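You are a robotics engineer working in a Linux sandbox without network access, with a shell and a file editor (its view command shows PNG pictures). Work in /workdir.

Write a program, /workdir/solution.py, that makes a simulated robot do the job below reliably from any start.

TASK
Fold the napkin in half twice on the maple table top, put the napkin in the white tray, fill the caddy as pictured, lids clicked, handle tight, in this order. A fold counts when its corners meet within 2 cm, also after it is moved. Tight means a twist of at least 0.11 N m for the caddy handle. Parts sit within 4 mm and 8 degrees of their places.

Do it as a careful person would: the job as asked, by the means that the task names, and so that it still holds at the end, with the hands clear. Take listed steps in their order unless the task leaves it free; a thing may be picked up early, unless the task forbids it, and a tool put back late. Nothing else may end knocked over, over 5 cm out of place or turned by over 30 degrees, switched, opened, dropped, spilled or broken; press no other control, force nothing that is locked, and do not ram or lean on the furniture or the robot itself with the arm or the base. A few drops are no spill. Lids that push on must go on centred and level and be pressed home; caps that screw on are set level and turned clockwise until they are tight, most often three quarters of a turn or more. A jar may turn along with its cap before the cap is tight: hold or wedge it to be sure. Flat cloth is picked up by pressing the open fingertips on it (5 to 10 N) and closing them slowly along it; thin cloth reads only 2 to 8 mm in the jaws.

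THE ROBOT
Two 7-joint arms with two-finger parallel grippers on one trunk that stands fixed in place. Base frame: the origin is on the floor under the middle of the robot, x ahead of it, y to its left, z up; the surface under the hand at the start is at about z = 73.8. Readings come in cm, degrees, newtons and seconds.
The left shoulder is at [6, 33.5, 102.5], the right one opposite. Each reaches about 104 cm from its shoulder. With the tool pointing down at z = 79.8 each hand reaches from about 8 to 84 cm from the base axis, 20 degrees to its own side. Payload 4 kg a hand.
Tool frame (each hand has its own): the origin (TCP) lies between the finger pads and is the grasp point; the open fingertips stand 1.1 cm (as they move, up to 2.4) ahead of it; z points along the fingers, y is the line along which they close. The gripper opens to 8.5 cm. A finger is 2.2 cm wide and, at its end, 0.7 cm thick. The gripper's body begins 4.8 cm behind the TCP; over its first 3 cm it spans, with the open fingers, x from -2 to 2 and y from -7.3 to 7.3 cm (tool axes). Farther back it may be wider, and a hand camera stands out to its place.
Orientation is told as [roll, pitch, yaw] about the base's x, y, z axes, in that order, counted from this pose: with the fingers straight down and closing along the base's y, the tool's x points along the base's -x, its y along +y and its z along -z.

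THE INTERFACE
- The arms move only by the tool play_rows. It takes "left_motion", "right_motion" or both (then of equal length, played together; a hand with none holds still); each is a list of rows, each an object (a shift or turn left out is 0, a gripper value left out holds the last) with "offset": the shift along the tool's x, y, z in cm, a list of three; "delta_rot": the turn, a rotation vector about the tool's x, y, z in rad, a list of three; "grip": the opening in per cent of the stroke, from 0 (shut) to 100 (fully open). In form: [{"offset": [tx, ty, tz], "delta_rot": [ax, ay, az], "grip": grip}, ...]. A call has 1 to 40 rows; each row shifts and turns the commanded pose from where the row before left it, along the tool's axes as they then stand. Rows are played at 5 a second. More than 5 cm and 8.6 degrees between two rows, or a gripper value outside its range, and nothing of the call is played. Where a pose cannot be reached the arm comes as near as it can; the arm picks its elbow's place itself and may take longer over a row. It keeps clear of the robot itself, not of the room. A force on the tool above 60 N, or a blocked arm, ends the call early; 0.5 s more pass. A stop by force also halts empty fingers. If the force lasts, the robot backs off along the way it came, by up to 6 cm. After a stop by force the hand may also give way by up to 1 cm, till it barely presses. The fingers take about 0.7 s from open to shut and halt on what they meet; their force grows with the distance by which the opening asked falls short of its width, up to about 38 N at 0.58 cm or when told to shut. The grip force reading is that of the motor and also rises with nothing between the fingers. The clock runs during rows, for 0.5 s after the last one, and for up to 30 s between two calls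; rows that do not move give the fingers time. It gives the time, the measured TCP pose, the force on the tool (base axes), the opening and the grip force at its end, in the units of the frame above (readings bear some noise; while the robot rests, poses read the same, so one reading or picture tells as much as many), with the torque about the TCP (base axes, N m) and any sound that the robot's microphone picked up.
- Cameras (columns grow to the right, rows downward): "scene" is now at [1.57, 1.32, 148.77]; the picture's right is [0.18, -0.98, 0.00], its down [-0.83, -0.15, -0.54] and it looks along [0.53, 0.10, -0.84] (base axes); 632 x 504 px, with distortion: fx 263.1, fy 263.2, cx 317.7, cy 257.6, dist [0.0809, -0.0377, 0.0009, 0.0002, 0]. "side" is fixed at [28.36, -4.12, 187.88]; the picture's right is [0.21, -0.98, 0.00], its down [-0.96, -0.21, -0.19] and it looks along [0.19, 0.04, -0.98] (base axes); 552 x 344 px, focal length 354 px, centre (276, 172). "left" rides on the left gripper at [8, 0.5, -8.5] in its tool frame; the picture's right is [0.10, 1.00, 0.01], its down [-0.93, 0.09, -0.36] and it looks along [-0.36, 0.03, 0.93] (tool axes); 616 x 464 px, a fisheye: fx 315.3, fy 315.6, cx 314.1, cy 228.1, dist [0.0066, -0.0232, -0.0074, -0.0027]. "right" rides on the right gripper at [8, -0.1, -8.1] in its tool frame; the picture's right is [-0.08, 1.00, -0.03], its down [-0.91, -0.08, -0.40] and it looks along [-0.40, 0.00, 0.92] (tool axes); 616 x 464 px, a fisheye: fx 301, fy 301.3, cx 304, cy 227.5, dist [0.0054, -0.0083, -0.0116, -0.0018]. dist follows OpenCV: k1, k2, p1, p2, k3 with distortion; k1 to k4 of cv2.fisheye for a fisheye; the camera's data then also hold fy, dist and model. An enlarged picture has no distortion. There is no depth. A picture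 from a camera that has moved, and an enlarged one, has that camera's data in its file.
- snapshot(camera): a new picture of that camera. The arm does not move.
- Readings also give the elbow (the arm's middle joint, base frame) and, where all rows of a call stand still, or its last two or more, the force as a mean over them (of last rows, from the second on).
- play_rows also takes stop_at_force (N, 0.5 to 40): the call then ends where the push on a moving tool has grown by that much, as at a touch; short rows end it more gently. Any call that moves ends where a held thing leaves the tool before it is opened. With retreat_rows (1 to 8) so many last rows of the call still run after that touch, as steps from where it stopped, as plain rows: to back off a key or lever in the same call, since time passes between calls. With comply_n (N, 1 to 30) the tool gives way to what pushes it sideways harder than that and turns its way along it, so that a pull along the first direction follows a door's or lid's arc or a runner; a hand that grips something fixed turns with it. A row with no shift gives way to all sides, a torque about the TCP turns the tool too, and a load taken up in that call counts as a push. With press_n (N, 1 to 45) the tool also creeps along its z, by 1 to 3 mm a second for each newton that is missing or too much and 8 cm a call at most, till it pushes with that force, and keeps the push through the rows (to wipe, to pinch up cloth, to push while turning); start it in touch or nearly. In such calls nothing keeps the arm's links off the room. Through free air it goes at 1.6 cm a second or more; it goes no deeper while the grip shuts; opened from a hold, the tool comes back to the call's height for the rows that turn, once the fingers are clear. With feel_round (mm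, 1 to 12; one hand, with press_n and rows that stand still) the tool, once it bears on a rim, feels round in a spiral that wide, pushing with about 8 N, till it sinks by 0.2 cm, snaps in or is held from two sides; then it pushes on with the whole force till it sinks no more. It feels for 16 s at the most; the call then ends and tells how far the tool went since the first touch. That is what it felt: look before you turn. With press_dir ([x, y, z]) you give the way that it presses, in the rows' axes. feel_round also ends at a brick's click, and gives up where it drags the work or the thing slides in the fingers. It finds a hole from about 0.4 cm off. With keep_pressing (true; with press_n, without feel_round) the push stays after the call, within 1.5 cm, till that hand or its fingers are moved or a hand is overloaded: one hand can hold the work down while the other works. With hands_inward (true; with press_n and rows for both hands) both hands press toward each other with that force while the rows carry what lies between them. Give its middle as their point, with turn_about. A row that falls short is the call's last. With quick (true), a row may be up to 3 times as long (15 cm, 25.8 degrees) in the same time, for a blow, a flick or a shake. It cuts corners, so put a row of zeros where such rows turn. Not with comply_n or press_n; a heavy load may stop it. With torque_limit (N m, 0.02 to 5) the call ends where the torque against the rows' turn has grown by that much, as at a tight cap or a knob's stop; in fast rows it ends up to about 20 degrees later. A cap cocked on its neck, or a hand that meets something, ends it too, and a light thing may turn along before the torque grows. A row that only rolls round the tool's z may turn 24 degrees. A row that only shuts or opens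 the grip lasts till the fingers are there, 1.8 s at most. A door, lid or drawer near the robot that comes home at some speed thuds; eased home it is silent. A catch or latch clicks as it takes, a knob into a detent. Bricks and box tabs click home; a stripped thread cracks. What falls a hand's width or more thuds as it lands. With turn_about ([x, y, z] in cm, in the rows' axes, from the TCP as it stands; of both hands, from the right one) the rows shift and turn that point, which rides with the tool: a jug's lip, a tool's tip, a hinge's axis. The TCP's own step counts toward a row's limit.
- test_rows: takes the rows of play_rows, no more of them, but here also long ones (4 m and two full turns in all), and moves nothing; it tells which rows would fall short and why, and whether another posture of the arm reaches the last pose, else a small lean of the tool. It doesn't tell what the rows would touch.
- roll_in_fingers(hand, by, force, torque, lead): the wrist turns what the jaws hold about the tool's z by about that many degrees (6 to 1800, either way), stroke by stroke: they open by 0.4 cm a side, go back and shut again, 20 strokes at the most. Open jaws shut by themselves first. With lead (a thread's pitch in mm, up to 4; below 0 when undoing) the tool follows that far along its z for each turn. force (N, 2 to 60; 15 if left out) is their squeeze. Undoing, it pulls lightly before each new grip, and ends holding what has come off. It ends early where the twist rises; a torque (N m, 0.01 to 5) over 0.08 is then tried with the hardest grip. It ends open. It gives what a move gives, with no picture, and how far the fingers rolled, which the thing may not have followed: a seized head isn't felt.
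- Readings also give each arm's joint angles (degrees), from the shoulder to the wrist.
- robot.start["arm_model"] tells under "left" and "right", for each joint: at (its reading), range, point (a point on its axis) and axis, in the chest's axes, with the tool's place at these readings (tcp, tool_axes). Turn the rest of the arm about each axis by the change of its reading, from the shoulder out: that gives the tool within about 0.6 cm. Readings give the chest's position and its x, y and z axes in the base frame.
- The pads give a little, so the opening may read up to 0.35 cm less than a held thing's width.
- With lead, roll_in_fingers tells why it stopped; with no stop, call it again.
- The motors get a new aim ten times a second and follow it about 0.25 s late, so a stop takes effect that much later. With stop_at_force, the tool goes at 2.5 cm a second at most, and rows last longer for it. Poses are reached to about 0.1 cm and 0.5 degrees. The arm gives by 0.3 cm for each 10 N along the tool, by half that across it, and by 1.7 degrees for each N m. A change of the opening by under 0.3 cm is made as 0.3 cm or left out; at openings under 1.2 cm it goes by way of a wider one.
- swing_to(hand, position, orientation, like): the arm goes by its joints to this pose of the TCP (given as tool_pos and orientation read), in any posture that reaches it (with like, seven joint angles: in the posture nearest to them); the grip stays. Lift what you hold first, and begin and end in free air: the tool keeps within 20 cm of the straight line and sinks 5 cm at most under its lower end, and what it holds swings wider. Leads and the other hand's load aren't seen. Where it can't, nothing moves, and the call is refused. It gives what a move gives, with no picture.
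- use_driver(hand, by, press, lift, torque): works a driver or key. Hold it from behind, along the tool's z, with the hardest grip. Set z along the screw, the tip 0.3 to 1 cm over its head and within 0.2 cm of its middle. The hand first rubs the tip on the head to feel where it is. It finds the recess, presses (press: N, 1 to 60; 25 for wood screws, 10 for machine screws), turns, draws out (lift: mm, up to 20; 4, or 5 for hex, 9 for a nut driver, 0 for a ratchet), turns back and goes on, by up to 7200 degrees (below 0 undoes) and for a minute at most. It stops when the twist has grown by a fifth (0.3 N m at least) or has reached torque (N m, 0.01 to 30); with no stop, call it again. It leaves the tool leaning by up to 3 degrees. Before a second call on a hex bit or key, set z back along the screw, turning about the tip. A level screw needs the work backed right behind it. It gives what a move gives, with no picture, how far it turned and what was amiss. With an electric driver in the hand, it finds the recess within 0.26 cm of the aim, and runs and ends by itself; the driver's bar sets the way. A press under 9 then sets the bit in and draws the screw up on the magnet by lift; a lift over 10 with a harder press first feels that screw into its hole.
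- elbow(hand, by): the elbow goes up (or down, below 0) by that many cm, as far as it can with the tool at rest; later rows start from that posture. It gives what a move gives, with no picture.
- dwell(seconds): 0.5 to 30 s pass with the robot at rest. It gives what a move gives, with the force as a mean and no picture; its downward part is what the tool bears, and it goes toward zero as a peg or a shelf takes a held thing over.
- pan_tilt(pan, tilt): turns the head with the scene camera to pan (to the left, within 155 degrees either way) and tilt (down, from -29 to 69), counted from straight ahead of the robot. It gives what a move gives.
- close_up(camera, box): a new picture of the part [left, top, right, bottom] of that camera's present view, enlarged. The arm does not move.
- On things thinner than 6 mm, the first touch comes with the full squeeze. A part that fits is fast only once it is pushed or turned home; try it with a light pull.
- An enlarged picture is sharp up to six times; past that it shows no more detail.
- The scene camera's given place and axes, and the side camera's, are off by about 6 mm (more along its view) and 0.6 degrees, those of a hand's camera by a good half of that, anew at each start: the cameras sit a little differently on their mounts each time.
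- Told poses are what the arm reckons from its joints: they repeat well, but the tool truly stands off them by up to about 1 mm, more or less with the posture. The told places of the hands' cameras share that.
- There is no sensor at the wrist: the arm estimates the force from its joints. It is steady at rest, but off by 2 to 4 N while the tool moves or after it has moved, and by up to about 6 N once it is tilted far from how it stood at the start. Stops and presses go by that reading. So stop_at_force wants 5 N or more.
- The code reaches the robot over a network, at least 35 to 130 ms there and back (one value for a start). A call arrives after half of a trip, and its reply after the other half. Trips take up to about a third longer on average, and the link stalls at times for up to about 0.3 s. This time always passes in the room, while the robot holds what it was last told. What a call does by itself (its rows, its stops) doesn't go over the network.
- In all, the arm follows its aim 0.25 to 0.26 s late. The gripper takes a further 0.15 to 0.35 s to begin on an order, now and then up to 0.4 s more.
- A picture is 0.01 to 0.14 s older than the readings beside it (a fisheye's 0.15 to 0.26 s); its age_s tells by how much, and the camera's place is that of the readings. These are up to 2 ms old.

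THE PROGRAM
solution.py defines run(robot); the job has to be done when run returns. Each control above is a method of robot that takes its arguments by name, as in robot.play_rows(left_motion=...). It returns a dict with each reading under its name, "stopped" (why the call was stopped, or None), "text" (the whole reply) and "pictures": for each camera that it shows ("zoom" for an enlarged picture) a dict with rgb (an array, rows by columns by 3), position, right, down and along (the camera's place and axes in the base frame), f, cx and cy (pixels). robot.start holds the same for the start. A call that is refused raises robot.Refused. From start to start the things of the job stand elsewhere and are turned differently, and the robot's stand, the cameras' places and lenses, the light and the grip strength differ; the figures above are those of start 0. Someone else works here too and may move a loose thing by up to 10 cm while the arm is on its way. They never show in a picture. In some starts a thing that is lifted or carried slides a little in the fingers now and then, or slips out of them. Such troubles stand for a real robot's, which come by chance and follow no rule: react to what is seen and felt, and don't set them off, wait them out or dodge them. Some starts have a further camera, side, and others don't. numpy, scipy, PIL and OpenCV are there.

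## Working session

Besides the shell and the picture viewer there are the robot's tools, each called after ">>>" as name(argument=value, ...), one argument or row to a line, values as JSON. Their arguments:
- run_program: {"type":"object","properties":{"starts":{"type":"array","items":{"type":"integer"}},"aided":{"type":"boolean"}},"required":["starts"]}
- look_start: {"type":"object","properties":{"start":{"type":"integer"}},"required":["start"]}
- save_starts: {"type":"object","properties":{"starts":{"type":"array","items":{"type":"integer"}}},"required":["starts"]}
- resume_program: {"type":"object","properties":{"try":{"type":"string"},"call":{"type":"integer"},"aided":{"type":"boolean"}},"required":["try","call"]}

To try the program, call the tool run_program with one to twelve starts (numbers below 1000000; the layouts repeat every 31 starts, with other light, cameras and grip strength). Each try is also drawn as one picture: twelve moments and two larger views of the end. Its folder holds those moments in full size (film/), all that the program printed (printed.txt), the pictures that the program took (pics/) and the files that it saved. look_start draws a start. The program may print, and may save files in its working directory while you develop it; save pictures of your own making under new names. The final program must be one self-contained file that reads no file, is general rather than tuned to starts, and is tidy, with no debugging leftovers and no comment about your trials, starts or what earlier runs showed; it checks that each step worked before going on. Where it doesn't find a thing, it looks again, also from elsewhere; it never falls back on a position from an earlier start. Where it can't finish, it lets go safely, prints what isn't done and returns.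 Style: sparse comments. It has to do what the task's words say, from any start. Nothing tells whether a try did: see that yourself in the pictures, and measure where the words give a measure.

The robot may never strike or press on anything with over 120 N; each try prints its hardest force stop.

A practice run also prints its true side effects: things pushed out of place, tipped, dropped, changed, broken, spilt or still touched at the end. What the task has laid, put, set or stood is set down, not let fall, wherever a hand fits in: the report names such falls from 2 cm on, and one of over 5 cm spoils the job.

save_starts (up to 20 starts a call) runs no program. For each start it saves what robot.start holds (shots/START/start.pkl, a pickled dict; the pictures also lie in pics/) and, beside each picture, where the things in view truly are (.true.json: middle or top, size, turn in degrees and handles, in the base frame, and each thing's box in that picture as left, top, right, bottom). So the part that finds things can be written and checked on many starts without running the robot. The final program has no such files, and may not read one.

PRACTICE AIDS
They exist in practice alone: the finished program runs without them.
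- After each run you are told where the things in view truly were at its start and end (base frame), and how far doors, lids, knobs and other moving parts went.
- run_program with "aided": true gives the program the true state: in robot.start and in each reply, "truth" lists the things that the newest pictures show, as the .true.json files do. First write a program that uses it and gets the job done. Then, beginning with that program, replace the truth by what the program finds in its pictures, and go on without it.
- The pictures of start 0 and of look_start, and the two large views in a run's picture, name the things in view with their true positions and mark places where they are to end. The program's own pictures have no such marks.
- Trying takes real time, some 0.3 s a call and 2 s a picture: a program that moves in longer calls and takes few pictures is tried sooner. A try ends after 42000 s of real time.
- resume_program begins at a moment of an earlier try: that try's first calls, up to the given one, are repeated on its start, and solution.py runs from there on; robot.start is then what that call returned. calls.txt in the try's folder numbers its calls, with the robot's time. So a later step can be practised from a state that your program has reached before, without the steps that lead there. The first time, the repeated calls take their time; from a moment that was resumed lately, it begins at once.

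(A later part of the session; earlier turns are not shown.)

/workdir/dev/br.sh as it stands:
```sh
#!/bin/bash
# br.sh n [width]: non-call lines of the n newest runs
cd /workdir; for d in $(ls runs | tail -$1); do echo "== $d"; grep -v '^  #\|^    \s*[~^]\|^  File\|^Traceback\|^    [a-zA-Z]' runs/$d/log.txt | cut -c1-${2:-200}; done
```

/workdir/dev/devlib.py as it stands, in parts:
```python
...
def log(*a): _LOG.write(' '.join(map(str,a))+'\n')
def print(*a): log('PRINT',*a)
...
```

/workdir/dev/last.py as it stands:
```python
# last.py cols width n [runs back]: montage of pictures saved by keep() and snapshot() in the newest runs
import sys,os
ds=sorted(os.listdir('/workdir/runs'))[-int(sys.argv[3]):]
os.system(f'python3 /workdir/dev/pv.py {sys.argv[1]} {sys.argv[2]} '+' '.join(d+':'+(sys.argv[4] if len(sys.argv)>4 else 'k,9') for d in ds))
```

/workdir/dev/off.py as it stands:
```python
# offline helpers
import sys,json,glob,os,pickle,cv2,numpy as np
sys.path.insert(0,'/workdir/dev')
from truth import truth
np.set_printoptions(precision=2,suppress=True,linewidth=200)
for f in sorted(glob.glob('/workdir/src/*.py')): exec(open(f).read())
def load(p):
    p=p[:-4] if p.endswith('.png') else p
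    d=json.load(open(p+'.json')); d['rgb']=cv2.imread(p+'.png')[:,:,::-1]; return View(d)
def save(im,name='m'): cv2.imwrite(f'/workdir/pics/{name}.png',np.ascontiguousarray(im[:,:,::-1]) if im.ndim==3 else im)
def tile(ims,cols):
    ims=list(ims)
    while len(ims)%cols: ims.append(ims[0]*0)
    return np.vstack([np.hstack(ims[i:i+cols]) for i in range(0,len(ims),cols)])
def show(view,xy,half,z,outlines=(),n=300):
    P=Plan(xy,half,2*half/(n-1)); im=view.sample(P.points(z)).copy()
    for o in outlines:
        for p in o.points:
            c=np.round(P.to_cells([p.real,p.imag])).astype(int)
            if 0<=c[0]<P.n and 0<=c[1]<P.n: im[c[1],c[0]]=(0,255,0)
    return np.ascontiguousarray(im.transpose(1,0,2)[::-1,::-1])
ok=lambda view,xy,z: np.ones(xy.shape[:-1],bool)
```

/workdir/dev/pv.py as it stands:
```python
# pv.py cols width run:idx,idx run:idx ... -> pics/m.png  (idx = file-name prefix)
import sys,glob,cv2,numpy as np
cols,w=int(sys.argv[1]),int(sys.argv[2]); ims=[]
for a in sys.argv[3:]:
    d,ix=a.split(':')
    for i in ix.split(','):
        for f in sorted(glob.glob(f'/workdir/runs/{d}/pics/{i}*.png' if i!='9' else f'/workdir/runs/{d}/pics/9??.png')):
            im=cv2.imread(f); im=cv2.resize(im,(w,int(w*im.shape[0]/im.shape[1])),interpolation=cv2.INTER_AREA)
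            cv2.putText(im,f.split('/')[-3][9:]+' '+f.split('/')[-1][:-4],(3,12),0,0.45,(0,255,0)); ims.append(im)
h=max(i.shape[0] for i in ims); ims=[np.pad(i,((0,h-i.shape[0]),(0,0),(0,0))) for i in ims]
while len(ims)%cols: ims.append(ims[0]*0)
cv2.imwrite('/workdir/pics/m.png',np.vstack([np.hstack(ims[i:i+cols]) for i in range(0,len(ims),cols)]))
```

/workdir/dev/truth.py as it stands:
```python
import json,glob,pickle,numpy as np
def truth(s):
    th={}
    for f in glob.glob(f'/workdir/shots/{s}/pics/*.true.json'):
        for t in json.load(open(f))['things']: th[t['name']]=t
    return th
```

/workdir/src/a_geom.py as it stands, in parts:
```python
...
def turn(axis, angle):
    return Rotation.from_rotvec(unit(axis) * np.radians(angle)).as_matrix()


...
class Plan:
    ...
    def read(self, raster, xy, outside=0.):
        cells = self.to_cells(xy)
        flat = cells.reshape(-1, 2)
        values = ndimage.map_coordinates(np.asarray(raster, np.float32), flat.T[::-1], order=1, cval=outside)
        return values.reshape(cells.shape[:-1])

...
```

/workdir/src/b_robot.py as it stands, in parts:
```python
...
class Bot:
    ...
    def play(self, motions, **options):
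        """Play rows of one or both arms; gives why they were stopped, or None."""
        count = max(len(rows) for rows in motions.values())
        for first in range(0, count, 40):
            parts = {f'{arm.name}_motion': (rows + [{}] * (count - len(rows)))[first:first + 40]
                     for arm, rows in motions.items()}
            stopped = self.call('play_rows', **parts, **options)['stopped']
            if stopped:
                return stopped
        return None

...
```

```bash
cd /workdir; dev/br.sh 4 150 | grep -v '^strays\|^calib\|^CHECK'; python3 dev/last.py 6 280 4 9
```

```text
== 059_start1
NAP 0 call 23 21.2,58.1,1.3 21.9,48.2,0.0 34.7,33.7,0.0 22.1,49.4,4.5 open 0.24 near [ 9.3  4.7 19.3  4.7] spread 27.9 box 26.7 13.6
lane 41.02308900820482
hold False 3 -28 [array([23.7, 54.3]), array([24.4, 35.5])]
pinched 16 [('left', 0.59), ('right', 0.24)]
stretched 18.2 -> 25.1 pull 2.8 1
NAP 1 call 81 35.3,59.1,0.9 28.9,53.3,0.2 31.1,26.8,1.6 28.7,38.3,0.1 open 0.21 near [ 8.7  8.7 11.9 11.9] spread 32.7 box 33.1 11.2
hold False 2 -39 [array([34.6, 54.8]), array([31.3, 32.9])]
pinched 9 [('left', 0.36), ('right', 0.27)]
stretched 21.6 -> 28.9 pull 3.3 1
NAP 2 call 106 28.9,55.9,0.0 25.9,49.2,0.0 29.2,30.5,0.0 30.7,32.1,1.3 open 0.26 near [7.3 7.3 2.6 2.6] spread 25.4 box 32.0 14.2
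hold False 12 -26 [array([32.1, 53.8]), array([42.1, 34.2])]
pinched 16 [('left', 0.53), ('right', 0.0)]
the fingers do not hold the napkin
NAP 3 call 125 30.6,56.8,0.2 25.3,49.6,0.0 29.2,30.1,0.0 30.5,32.0,1.3 open 0.26 near [8.9 8.9 2.7 2.7] spread 26.7 box 32.4 14.2
hold False 6 -36 [array([32.2, 53.2]), array([41.3, 33.6])]
pinched 15 [('left', 0.32), ('right', 0.0)]
the fingers do not hold the napkin
NAP 4 call 144 29.2,56.5,0.7 24.7,48.9,0.0 29.2,30.1,0.0 30.5,32.0,1.3 open 0.26 near [8.9 8.9 2.7 2.7] spread 26.5 box 32.5 14.3
hold False 6 -34 [array([31.8, 52.2]), array([40.3, 33.7])]
pinched 16 [('left', 1.04), ('right', 0.0)]
the fingers do not hold the napkin
NAP 5 call 163 30.1,57.0,0.0 24.7,49.3,0.0 29.3,29.9,0.0 30.4,31.9,1.1 open 0.25 near [9.4 9.4 2.6 2.6] spread 27.1 box 32.7 14.2
hold False 6 -40 [array([31.2, 54.1]), array([41.6, 35.2])]
pinched 15 [('left', 0.36), ('right', 0.0)]
the fingers do not hold the napkin
NAP 6 call 182 29.1,56.7,0.3 24.0,48.7,0.0 29.3,29.9,0.0 30.4,31.9,1.1 open 0.25 near [9.5 9.5 2.6 2.6] spread 26.8 box 32.9 14.4
<run_path>.Trouble: the napkin does not come to lie flat

== 059_start2
NAP 0 call 23 10.7,51.6,-0.0 17.8,47.3,-0.0 34.5,46.0,-0.0 16.6,47.0,5.6 open 0.21 near [ 8.3  5.7 16.8  5.7] spread 24.5 box 29.2 12.3
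lane 45.285407094962245
hold False 2 -32 [array([15.5, 49.3]), array([31.7, 39.6])]
pinched 7 [('left', 0.43), ('right', 0.19)]
carried [(0.5, 1), (0.8, 1)]
stretched 18.6 -> 29.1 pull 4.7 2
NAP 1 call 60 31.3,66.7,0.4 20.6,55.9,1.1 38.1,32.9,-0.0 20.3,48.2,-0.0 open 0.36 near [15.3  7.8 23.5  7.8] spread 34.5 box 37.3 19.6
hold False 5 -49 [array([25.7, 58.4]), array([30.5, 38.7])]
pinched 5 [('left', 0.19), ('right', 0.19)]
carried [(0.4, 0), (0.7, 0)]
stretched 19.9 -> 32.7 pull 3.3 1
NAP 2 call 86 12.2,54.2,0.1 30.0,65.1,1.0 18.3,38.0,0.1 26.8,47.3,0.5 open 0.43 near [16.2 18.  12.6 12.6] spread 29.5 box 33.3 25.3
hold False 6 -64 [array([22.3, 58. ]), array([27.4, 34.3])]
pinched 2 [('left', 0.47), ('right', 0.28)]
stretched 23.8 -> 35.6 pull 6.4 1
NAP 3 call 112 24.0,69.9,0.4 28.6,61.3,0.1 22.7,36.4,0.2 12.3,40.9,-0.0 open 0.53 near [ 9.8  9.8 11.3 11.3] spread 33.5 box 31.8 23.5
hold True 3 -152 [array([20.9, 61.5]), array([14.5, 45.9])]
pinched 3 [('left', 0.19), ('right', 0.0)]
the fingers do not hold the napkin
NAP 4 call 131 20.1,67.5,1.1 28.6,61.3,0.1 21.3,37.1,0.2 11.2,43.1,-0.0 open 0.51 near [10.6 10.6 11.7 11.7] spread 30.5 box 32.4 23.0
hold True 6 -53 [array([16.7, 41.9]), array([26.8, 35.2])]
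pinched 28 [('left', 0.25), ('right', 0.47)]
carried [(0.6, 1), (0.7, 1)]
carried [(1.6, 2), (1.7, 2)]
stretched 7.9 -> 8.4 pull 2.5 1
carried [(2.5, 6), (4.8, 1)]
carried [(5.0, 4), (6.5, 2)]
NAP 5 call 158 8.1,53.5,0.4 7.5,49.7,-0.0 29.6,45.7,1.0 32.7,55.7,1.8 open 0.47 near [ 3.8  3.8 10.5 10.5] spread 26.0 box 29.3 19.2
hold True 1 -111 [array([11.1, 41.5]), array([25.8, 39. ])]
pinched 16 [('left', 0.47), ('right', 0.59)]
carried [(0.9, 1), (0.6, 1)]
carried [(29.8, 81), (37.5, 81)]
stretched 12.4 -> 12.3 pull -5.6 9
carried [(0.8, 1), (0.3, 1)]
NAP 6 call 193 30.0,57.9,-0.0 23.7,51.4,1.0 24.7,33.0,-0.0 37.1,36.6,1.2 open 0.31 near [ 9.2  9.2 13.  13. ] spread 25.5 box 28.6 16.1
<run_path>.Trouble: the napkin does not come to lie flat

== 059_start25
NAP 0 call 23 19.9,57.3,2.2 23.0,48.5,0.1 39.4,38.4,0.1 24.9,47.3,0.3 open 0.24 near [ 9.6  2.2 17.1  2.2] spread 27.3 box 25.5 16.9
lane 46.17268534799151
hold False 2 -43 [array([24.4, 54.5]), array([29.1, 34.1])]
pinched 5 [('left', 0.77), ('right', 0.2)]
carried [(0.5, 0), (0.8, 1)]
stretched 20.4 -> 28.2 pull 2.8 1
NAP 1 call 81 30.1,65.4,0.4 26.1,61.5,0.6 29.1,29.7,0.5 20.3,45.4,0.2 open 0.39 near [ 5.6  5.6 18.  17.1] spread 35.7 box 37.2 19.3
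hold False 1 -52 [array([33.1, 63.1]), array([30.2, 33.8])]
pinched 6 [('left', 0.29), ('right', 0.2)]
stretched 28.6 -> 38.2 pull 3.3 1
NAP 2 call 106 31.3,78.2,4.4 16.3,59.3,0.4 29.7,37.8,0.9 15.2,56.3,0.2 open 0.38 near [24.5  3.1 23.5  3.1] spread 40.6 box 42.2 20.6
hold False 13 -34 [array([19.4, 53.3]), array([31.4, 41.7])]
pinched 10 [('left', 0.15), ('right', 0.29)]
stretched 15.9 -> 17.7 pull 4.0 1
NAP 3 call 131 13.9,59.9,0.3 21.4,29.7,0.9 29.3,35.1,0.9 33.5,58.9,0.6 open 0.63 near [19.7  9.6  9.6 19.7] spread 31.6 box 30.6 26.7
hold True 1 -197 [array([15. , 54.6]), array([18.3, 35.1])]
pinched 2 [('left', 0.48), ('right', 0.24)]
stretched 15.8 -> 19.2 pull 1.7 1
NAP 4 call 155 32.5,59.7,0.6 31.9,34.5,0.8 9.2,37.0,0.1 10.0,59.7,0.1 open 0.69 near [22.5 22.8 22.7 22.5] spread 33.4 box 29.2 27.7
hold True 2 -161 [array([10.6, 54.8]), array([10.1, 37.9])]
pinched 2 [('left', 0.44), ('right', 0.0)]
the fingers do not hold the napkin
NAP 5 call 174 32.0,59.7,0.6 31.5,34.5,0.8 9.6,39.8,0.3 9.9,57.4,0.1 open 0.63 near [22.2 22.5 17.6 17.6] spread 31.5 box 29.0 26.6
hold True 1 -143 [array([32.8, 58.3]), array([15.1, 56.8])]
pinched 20 [('left', 0.15), ('right', 0.2)]
stretched 13.4 -> 24.7 pull 0.9 1
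NAP 6 call 198 32.6,58.9,1.6 12.1,58.7,0.1 9.4,29.6,0.4 32.5,31.1,0.1 open 0.71 near [20.6 20.6 23.1 23.1] spread 37.4 box 30.4 29.1
<run_path>.Trouble: the napkin does not come to lie flat

== 059_start7
NAP 0 call 23 15.1,56.4,1.9 15.8,50.8,-0.0 34.0,38.5,-0.0 20.5,48.2,1.7 open 0.23 near [ 5.9  5.6 16.7  5.6] spread 26.1 box 25.9 14.1
lane 44.66759970799266
hold False 1 -26 [array([19.4, 53.1]), array([23.6, 35.4])]
pinched 7 [('left', 0.7), ('right', 0.16)]
stretched 17.9 -> 24.3 pull 0.7 1
NAP 1 call 80 32.6,63.6,3.9 30.7,58.5,0.7 23.7,34.0,0.4 26.3,43.2,0.2 open 0.29 near [6.3 6.3 9.6 9.6] spread 31.2 box 33.3 13.9
hold False 1 -53 [array([36. , 59.9]), array([29.3, 32.9])]
pinched 10 [('left', 0.23), ('right', 0.0)]
the fingers do not hold the napkin
NAP 2 call 99 39.1,64.7,3.1 32.6,60.1,0.9 24.3,33.4,-0.0 26.3,42.7,0.2 open 0.3 near [8.2 8.2 9.6 9.6] spread 34.8 box 36.3 13.6
hold False 3 -57 [array([38.4, 60.5]), array([29.1, 33.6])]
pinched 12 [('left', 0.16), ('right', 0.2)]
stretched 28.2 -> 34.5 pull 2.6 1
NAP 3 call 124 34.5,68.3,1.8 17.6,60.0,0.5 27.1,30.1,0.9 21.6,41.9,-0.0 open 0.37 near [18.9 18.4 13.  13. ] spread 38.9 box 37.0 18.2
hold False 3 -55 [array([21. , 55.5]), array([27.6, 34.8])]
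pinched 3 [('left', 0.55), ('right', 0.59)]
stretched 20.4 -> 20.1 pull -1.1 9
NAP 4 call 157 10.6,60.7,0.5 31.8,53.3,0.6 30.4,31.1,0.2 11.6,28.9,-0.0 open 0.8 near [22.5 22.2 18.9 18.9] spread 35.6 box 32.4 28.3
creases [-33, -32, -19, -17]
pinched 7 [('left', 0.2), ('right', 0.04)]
stretched 23.2 -> 25.3 pull 1.0 7
HANG -1.3,16.4,-13.4 4.6,14.3,-13.5 2.8,-13.7,-17.2 -0.2,-14.8,-14.3
NAP 5 call 187 5.5,61.2,1.3 5.3,61.9,1.1 1.2,30.6,-0.0 4.6,29.5,0.2 open 0.51 near [0.8 0.8 3.6 3.6] spread 32.5 box 33.3 18.3
pinched 59 [('left', 0.31), ('right', 0.35)]
stretched 9.7 -> 10.1 pull 1.8 1
HANG -2.4,-6.8,-12.6 -1.6,-5.8,-14.5 -1.4,-7.0,-14.1 0.0,-5.1,-13.2
NAP 6 call 217 6.4,37.9,1.1 4.8,38.9,1.0 5.0,37.8,-0.0 6.3,40.3,-0.0 open 0.26 near [1.8 1.5 1.5 2.3] spread 2.8 box 17.7 17.2
pinched 3 [('left', 0.86)]
NAP 7 call 237 28.7,64.1,1.2 26.9,63.8,0.8 27.9,63.2,0.4 27.5,64.6,0.4 open 0.23 near [1.4 1.1 1.2 1.1] spread 1.9 box 17.3 14.8
```

View /workdir/pics/m.png

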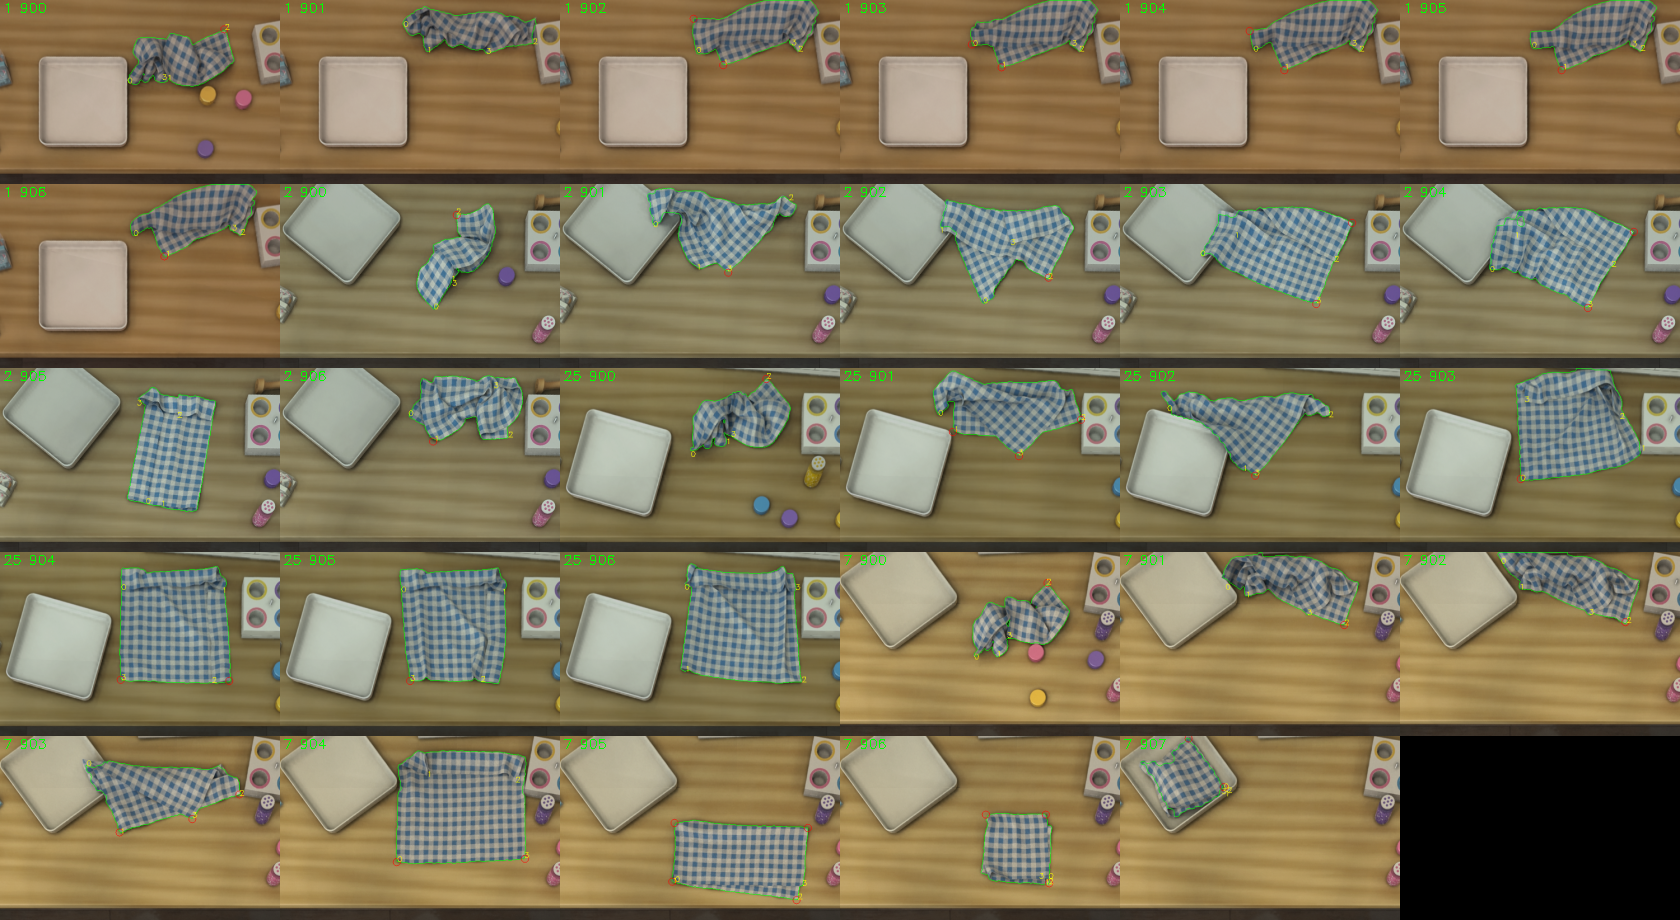

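```bash
cd /workdir; for s in 2 7 25; do echo == $s; grep -A1 "press_n" runs/059_start$s/log.txt | grep press_n | sed -E 's/ j\[[^]]*\]//g; s/play_rows //; s/ r[0-9.]+ t[0-9.]+//' | cut -c1-200; done
```

```text
== 2
  #39 {'press_n': 7} L [53.94, 2.43, 77.51] [-0.6, 0.2, 66.6] F[0.4, 0.8, 7.0] g0.43 R [71.09, -5.04, 77.34] [-0.7, 5.2, 163.3] F[-0.9, -1.4, 6.6] g0.19 
  #65 {'press_n': 7} L [63.05, 12.8, 77.28] [-0.5, 0.5, 121.8] F[1.5, 1.1, 7.3] g0.19 R [70.06, -6.15, 77.37] [0.2, 0.5, -120.2] F[-2.1, -3.0, 7.1] g0.19 
  #91 {'press_n': 7} L [59.73, 11.97, 77.3] [-0.3, 0.3, 119.7] F[0.5, 1.9, 8.3] g0.47 R [67.42, -10.83, 77.31] [0.3, 0.1, -109.4] F[-2.0, -1.2, 6.9] g0.28 
  #117 {'press_n': 7} L [57.48, 13.63, 77.32] [0.0, 0.3, 160.1] F[0.2, 2.7, 7.3] g0.19 R [53.71, 0.92, 77.26] [-0.3, 0.1, 167.0] F[-2.2, -2.6, 6.9] g0.0 
  #136 {'press_n': 7} L [57.92, -5.32, 77.5] [-1.5, 20.5, 68.2] F[-10.4, 0.9, 8.1] g0.25 R [64.99, -9.78, 77.46] [-1.3, 20.3, -116.9] F[7.5, -3.8, 6.7] g0.47 
  #163 {'press_n': 7} L [51.2, -7.38, 77.65] [-0.9, -20.1, 84.9] F[9.3, 0.8, 1.4] g0.53 R [64.21, -7.23, 77.46] [-0.4, 0.7, -94.2] F[-8.9, -1.4, 2.0] g0.84 stopped in row 9 (right hand): the arm was b
  #164 {'press_n': 7} L [51.31, -7.43, 77.53] [-1.1, -20.0, 84.7] F[7.6, 2.5, 6.6] g0.47 R [64.12, -7.29, 77.56] [-0.2, 0.9, -94.4] F[-6.3, 0.6, 9.3] g0.59 
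== 7
  #61 {'press_n': 7} L [48.12, 7.92, 75.98] [-0.5, 10.2, 139.9] F[0.6, 1.6, 6.8] g0.7 R [51.37, -10.25, 75.85] [0.2, 0.0, -126.7] F[-0.1, 1.2, 6.8] g0.16 
  #85 {'press_n': 7} L [65.01, 13.56, 75.69] [-0.1, 0.1, 85.8] F[-1.7, 1.1, 6.1] g0.23 R [56.81, -12.97, 75.8] [-0.1, 0.3, -114.6] F[0.2, -0.6, 7.6] g0.0 
  #104 {'press_n': 7} L [67.49, 14.09, 75.67] [0.1, 0.0, -127.3] F[-1.6, 1.6, 6.7] g0.16 R [56.8, -12.39, 75.86] [0.0, 0.4, -110.7] F[-0.4, -0.8, 7.0] g0.2 
  #129 {'press_n': 7} L [49.95, 9.53, 75.82] [0.9, 0.3, -167.9] F[1.2, -3.7, 8.1] g0.55 R [55.14, -10.58, 75.83] [-0.4, 0.4, -163.4] F[-2.1, 5.2, 7.6] g0.59 
  #162 {'press_n': 7} L [55.49, 10.7, 75.79] [-0.4, 0.0, 87.6] F[-0.1, -0.3, 6.5] g0.2 R [54.52, -12.99, 75.87] [0.6, 5.1, -92.2] F[-0.8, 1.0, 6.5] g0.04 
  #192 {'press_n': 8} L [44.5, -0.51, 75.86] [0.1, -34.8, 172.4] F[-0.3, 0.7, 10.9] g4.02 R [33.61, 1.24, 75.84] [-0.5, 10.2, 172.5] F[-1.5, 1.6, 6.9] g3.98 
  #196 {'press_n': 8} L [44.52, -0.32, 75.84] [-0.9, -35.2, 173.0] F[-0.9, 3.0, 11.0] g3.94 R [33.68, 1.21, 75.82] [-0.5, 10.3, 172.4] F[1.0, 0.9, 7.5] g3.98 
  #221 {'press_n': 9} L [48.36, 5.32, 75.89] [0.2, 0.3, -141.6] F[0.4, -0.4, 8.4] g0.86 
== 25
  #61 {'press_n': 7} L [65.85, 8.46, 77.09] [0.2, 5.3, 145.9] F[-2.2, 0.4, 6.1] g0.77 R [71.54, -11.58, 76.84] [0.2, 0.4, -108.0] F[0.0, 0.4, 7.3] g0.2 
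  #86 {'press_n': 6} L [74.24, 17.23, 76.85] [0.3, 0.3, 126.8] F[-1.2, -2.7, 6.2] g0.29 R [72.52, -11.71, 76.86] [0.1, 0.7, -114.0] F[0.0, 0.7, 5.9] g0.2 
  #111 {'press_n': 7} L [61.05, 6.99, 76.84] [0.4, 0.0, -127.4] F[0.9, 1.1, 5.9] g0.15 R [73.18, -3.95, 76.9] [0.2, 10.2, -106.5] F[-1.3, 0.7, 7.2] g0.29 
  #136 {'press_n': 7} L [56.91, 6.56, 76.86] [0.1, 0.1, -171.3] F[-0.9, 3.5, 6.9] g0.48 R [60.03, -9.27, 76.84] [-0.1, 0.5, -158.7] F[-0.1, -0.7, 5.9] g0.24 
  #160 {'press_n': 7} L [52.2, 6.52, 76.83] [0.0, 0.4, -177.2] F[-0.1, 3.1, 8.0] g0.44 R [52.19, -6.72, 76.86] [0.0, 0.3, -177.3] F[-1.4, -0.5, 6.8] g0.0 
  #179 {'press_n': 7} L [72.17, 12.51, 76.96] [-0.7, 5.1, 96.6] F[2.4, 2.9, 6.0] g0.15 R [58.54, 11.14, 76.84] [0.1, -0.2, 101.7] F[-3.2, 1.0, 7.9] g0.2 
```

```bash
cd /workdir && grep -B6 -A2 "29.8, 81" runs/059_start2/log.txt | cut -c1-300; ls runs/059_start25/film | head -20
```

```text
  #164 play_rows {'press_n': 7} r33.5 t388.3 L [51.31, -7.43, 77.53] [-1.1, -20.0, 84.7] F[7.6, 2.5, 6.6] g0.47 j[67, 73, 56, 50, -36, 84, 66] R [64.12, -7.29, 77.56] [-0.2, 0.9, -94.4] F[-6.3, 0.6, 9.3] g0.59 j[0, 90, -100, 59, 94, 98, 27] 
pinched 16 [('left', 0.47), ('right', 0.59)]
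  #165 play_rows  r12.6 t390.2 L [51.27, -7.35, 80.1] [-0.8, -20.5, 84.3] F[12.2, -0.5, 1.6] g0.15 j[67, 72, 56, 48, -34, 87, 66] R [63.94, -7.77, 80.73] [-0.8, 0.8, -94.7] F[-12.4, -1.5, -1.8] g0.31 j[0, 87, -100, 58, 92, 100, 27] 
carried [(0.9, 1), (0.6, 1)]
  #166 play_rows  r6.2 t391.5 L [51.51, -7.15, 83.08] [-1.1, -20.9, 84.5] F[8.8, 0.5, 1.4] g0.15 j[66, 69, 56, 47, -32, 90, 66] R [63.81, -7.97, 84.45] [-1.5, 1.2, -95.2] F[-8.0, -0.5, -1.3] g0.25 j[0, 84, -101, 56, 89, 102, 28] stopped in row 3 (left hand): the arm was blocked (forearm on the other
  #167 play_rows  r17.4 t394.5 L [51.48, -7.3, 89.14] [-0.8, -20.4, 84.5] F[11.0, 0.8, 1.0] g0.15 j[64, 65, 53, 41, -28, 96, 64] R [63.98, -7.7, 89.23] [-0.6, 0.7, -94.5] F[-12.7, -1.5, 0.0] g0.28 j[6, 88, -124, 52, 109, 118, 31] 
carried [(29.8, 81), (37.5, 81)]
  #168 play_rows {'stop_at_force': 5} r9.8 t396.4 L [51.03, -6.91, 89.28] [-2.1, -20.0, 85.0] F[7.4, 1.1, -0.5] g0.15 j[66, 63, 53, 46, -27, 93, 65] stopped in row 6 (left hand): the force on the tool changed by as much as was asked; the commanded pose now lies on the row's line, as far along as th
  #169 play_rows {'stop_at_force': 5} r8.7 t398.1 L [50.64, -6.79, 89.37] [-2.7, -20.0, 85.2] F[8.9, 2.6, 0.9] g0.15 j[67, 62, 53, 48, -26, 91, 65] stopped in row 6 (left hand): the force on the tool changed by as much as was asked; the commanded pose now lies on the row's line, as far along as th
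00_0s.png
01_28s.png
02_57s.png
03_81s.png
04_116s.png
05_138s.png
06_178s.png
07_211s.png
08_268s.png
09_316s.png
10_352s.png
11_412s.png
```

```bash
cd /workdir && grep "#16[36] " runs/059_start2/log.txt | sed -E 's/.*stopped/stopped/' ; cat > dev/fk.py <<'E'
exec(open('/workdir/dev/off.py').read())
def fk(model,q):
    P=np.array(model['point'],float); A=np.array(model['axis'],float); P=np.vstack([P,model['tcp']])
    for i in range(7):
        R=turn(A[i],q[i]-model['at'][i]); P[i+1:]=(P[i+1:]-P[i])@R.T+P[i]; A[i+1:]=A[i+1:]@R.T
    return P+[0,0,102.5]
if __name__=='__main__':
    s=pickle.load(open('/workdir/dev/starts/2.pkl','rb')); m=s['arm_model']
    print(m['left']['range'], m['left']['axis'][0])
    print(fk(m['left'],[67, 73, 56, 50, -36, 84, 66]).round(0).tolist()); print(fk(m['right'],[0, 90, -100, 59, 94, 98, 27]).round(0).tolist())
    import re
    for r in ('059_start2','059_start7'):
      for l in open(f'/workdir/runs/{r}/log.txt'):
        if 'press_n' in l:
            js=re.findall(r'j(\[[^]]*\])',l)
            if len(js)==2: print(l[:7],[fk(m[h],eval(j))[[3,5]].round(0).tolist() for h,j in zip(('left','right'),js)])
E
python3 dev/fk.py
```

```text
stopped in row 9 (right hand): the arm was blocked (forearm on the other arm); the commanded pose is now the measured one
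stopped in row 3 (left hand): the arm was blocked (forearm on the other arm); the commanded pose is now the measured one
[[-175.0, 175.0], [-126.0, 126.0], [-175.0, 175.0], [2.0, 145.0], [-175.0, 175.0], [-117.0, 117.0], [-175.0, 175.0]] [0.0, 0.0, -1.0]
[[6.0, 33.0, 90.0], [6.0, 33.0, 102.0], [15.0, 15.0, 109.0], [23.0, -4.0, 114.0], [40.0, -13.0, 109.0], [50.0, -18.0, 107.0], [50.0, -12.0, 91.0], [51.0, -8.0, 78.0]]
[[6.0, -33.0, 90.0], [6.0, -34.0, 102.0], [27.0, -34.0, 103.0], [48.0, -34.0, 103.0], [59.0, -17.0, 107.0], [64.0, -8.0, 108.0], [64.0, -8.0, 92.0], [64.0, -7.0, 77.0]]
  #39 p [[[38.0, 23.0, 127.0], [53.0, 2.0, 109.0]], [[40.0, -13.0, 118.0], [68.0, -5.0, 108.0]]]
  #65 p [[[41.0, 27.0, 126.0], [63.0, 13.0, 108.0]], [[42.0, -18.0, 118.0], [70.0, -6.0, 108.0]]]
  #91 p [[[39.0, 25.0, 128.0], [59.0, 11.0, 109.0]], [[42.0, -23.0, 122.0], [67.0, -11.0, 108.0]]]
  #117  [[[37.0, 24.0, 130.0], [57.0, 14.0, 108.0]], [[34.0, -15.0, 128.0], [53.0, 1.0, 109.0]]]
  #136  [[[42.0, 24.0, 122.0], [61.0, 5.0, 106.0]], [[40.0, -31.0, 127.0], [61.0, -20.0, 107.0]]]
  #163  [[[23.0, -4.0, 114.0], [50.0, -18.0, 107.0]], [[48.0, -34.0, 103.0], [65.0, -8.0, 108.0]]]
  #164  [[[23.0, -4.0, 114.0], [50.0, -18.0, 107.0]], [[48.0, -34.0, 103.0], [64.0, -8.0, 108.0]]]
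  #61 p [[[32.0, 22.0, 134.0], [44.0, 11.0, 107.0]], [[34.0, -20.0, 131.0], [51.0, -11.0, 107.0]]]
  #85 p [[[42.0, 25.0, 124.0], [65.0, 14.0, 106.0]], [[38.0, -25.0, 129.0], [57.0, -13.0, 107.0]]]
  #104  [[[41.0, 20.0, 122.0], [68.0, 14.0, 107.0]], [[38.0, -25.0, 129.0], [57.0, -13.0, 106.0]]]
  #129  [[[33.0, 18.0, 132.0], [49.0, 10.0, 107.0]], [[37.0, -23.0, 129.0], [55.0, -11.0, 107.0]]]
  #162  [[[38.0, 25.0, 129.0], [55.0, 11.0, 106.0]], [[38.0, -31.0, 129.0], [54.0, -16.0, 106.0]]]
  #192  [[[41.0, 15.0, 117.0], [62.0, -3.0, 101.0]], [[26.0, -13.0, 134.0], [28.0, 2.0, 106.0]]]
  #196  [[[41.0, 15.0, 116.0], [62.0, -3.0, 101.0]], [[26.0, -13.0, 134.0], [28.0, 2.0, 106.0]]]
```

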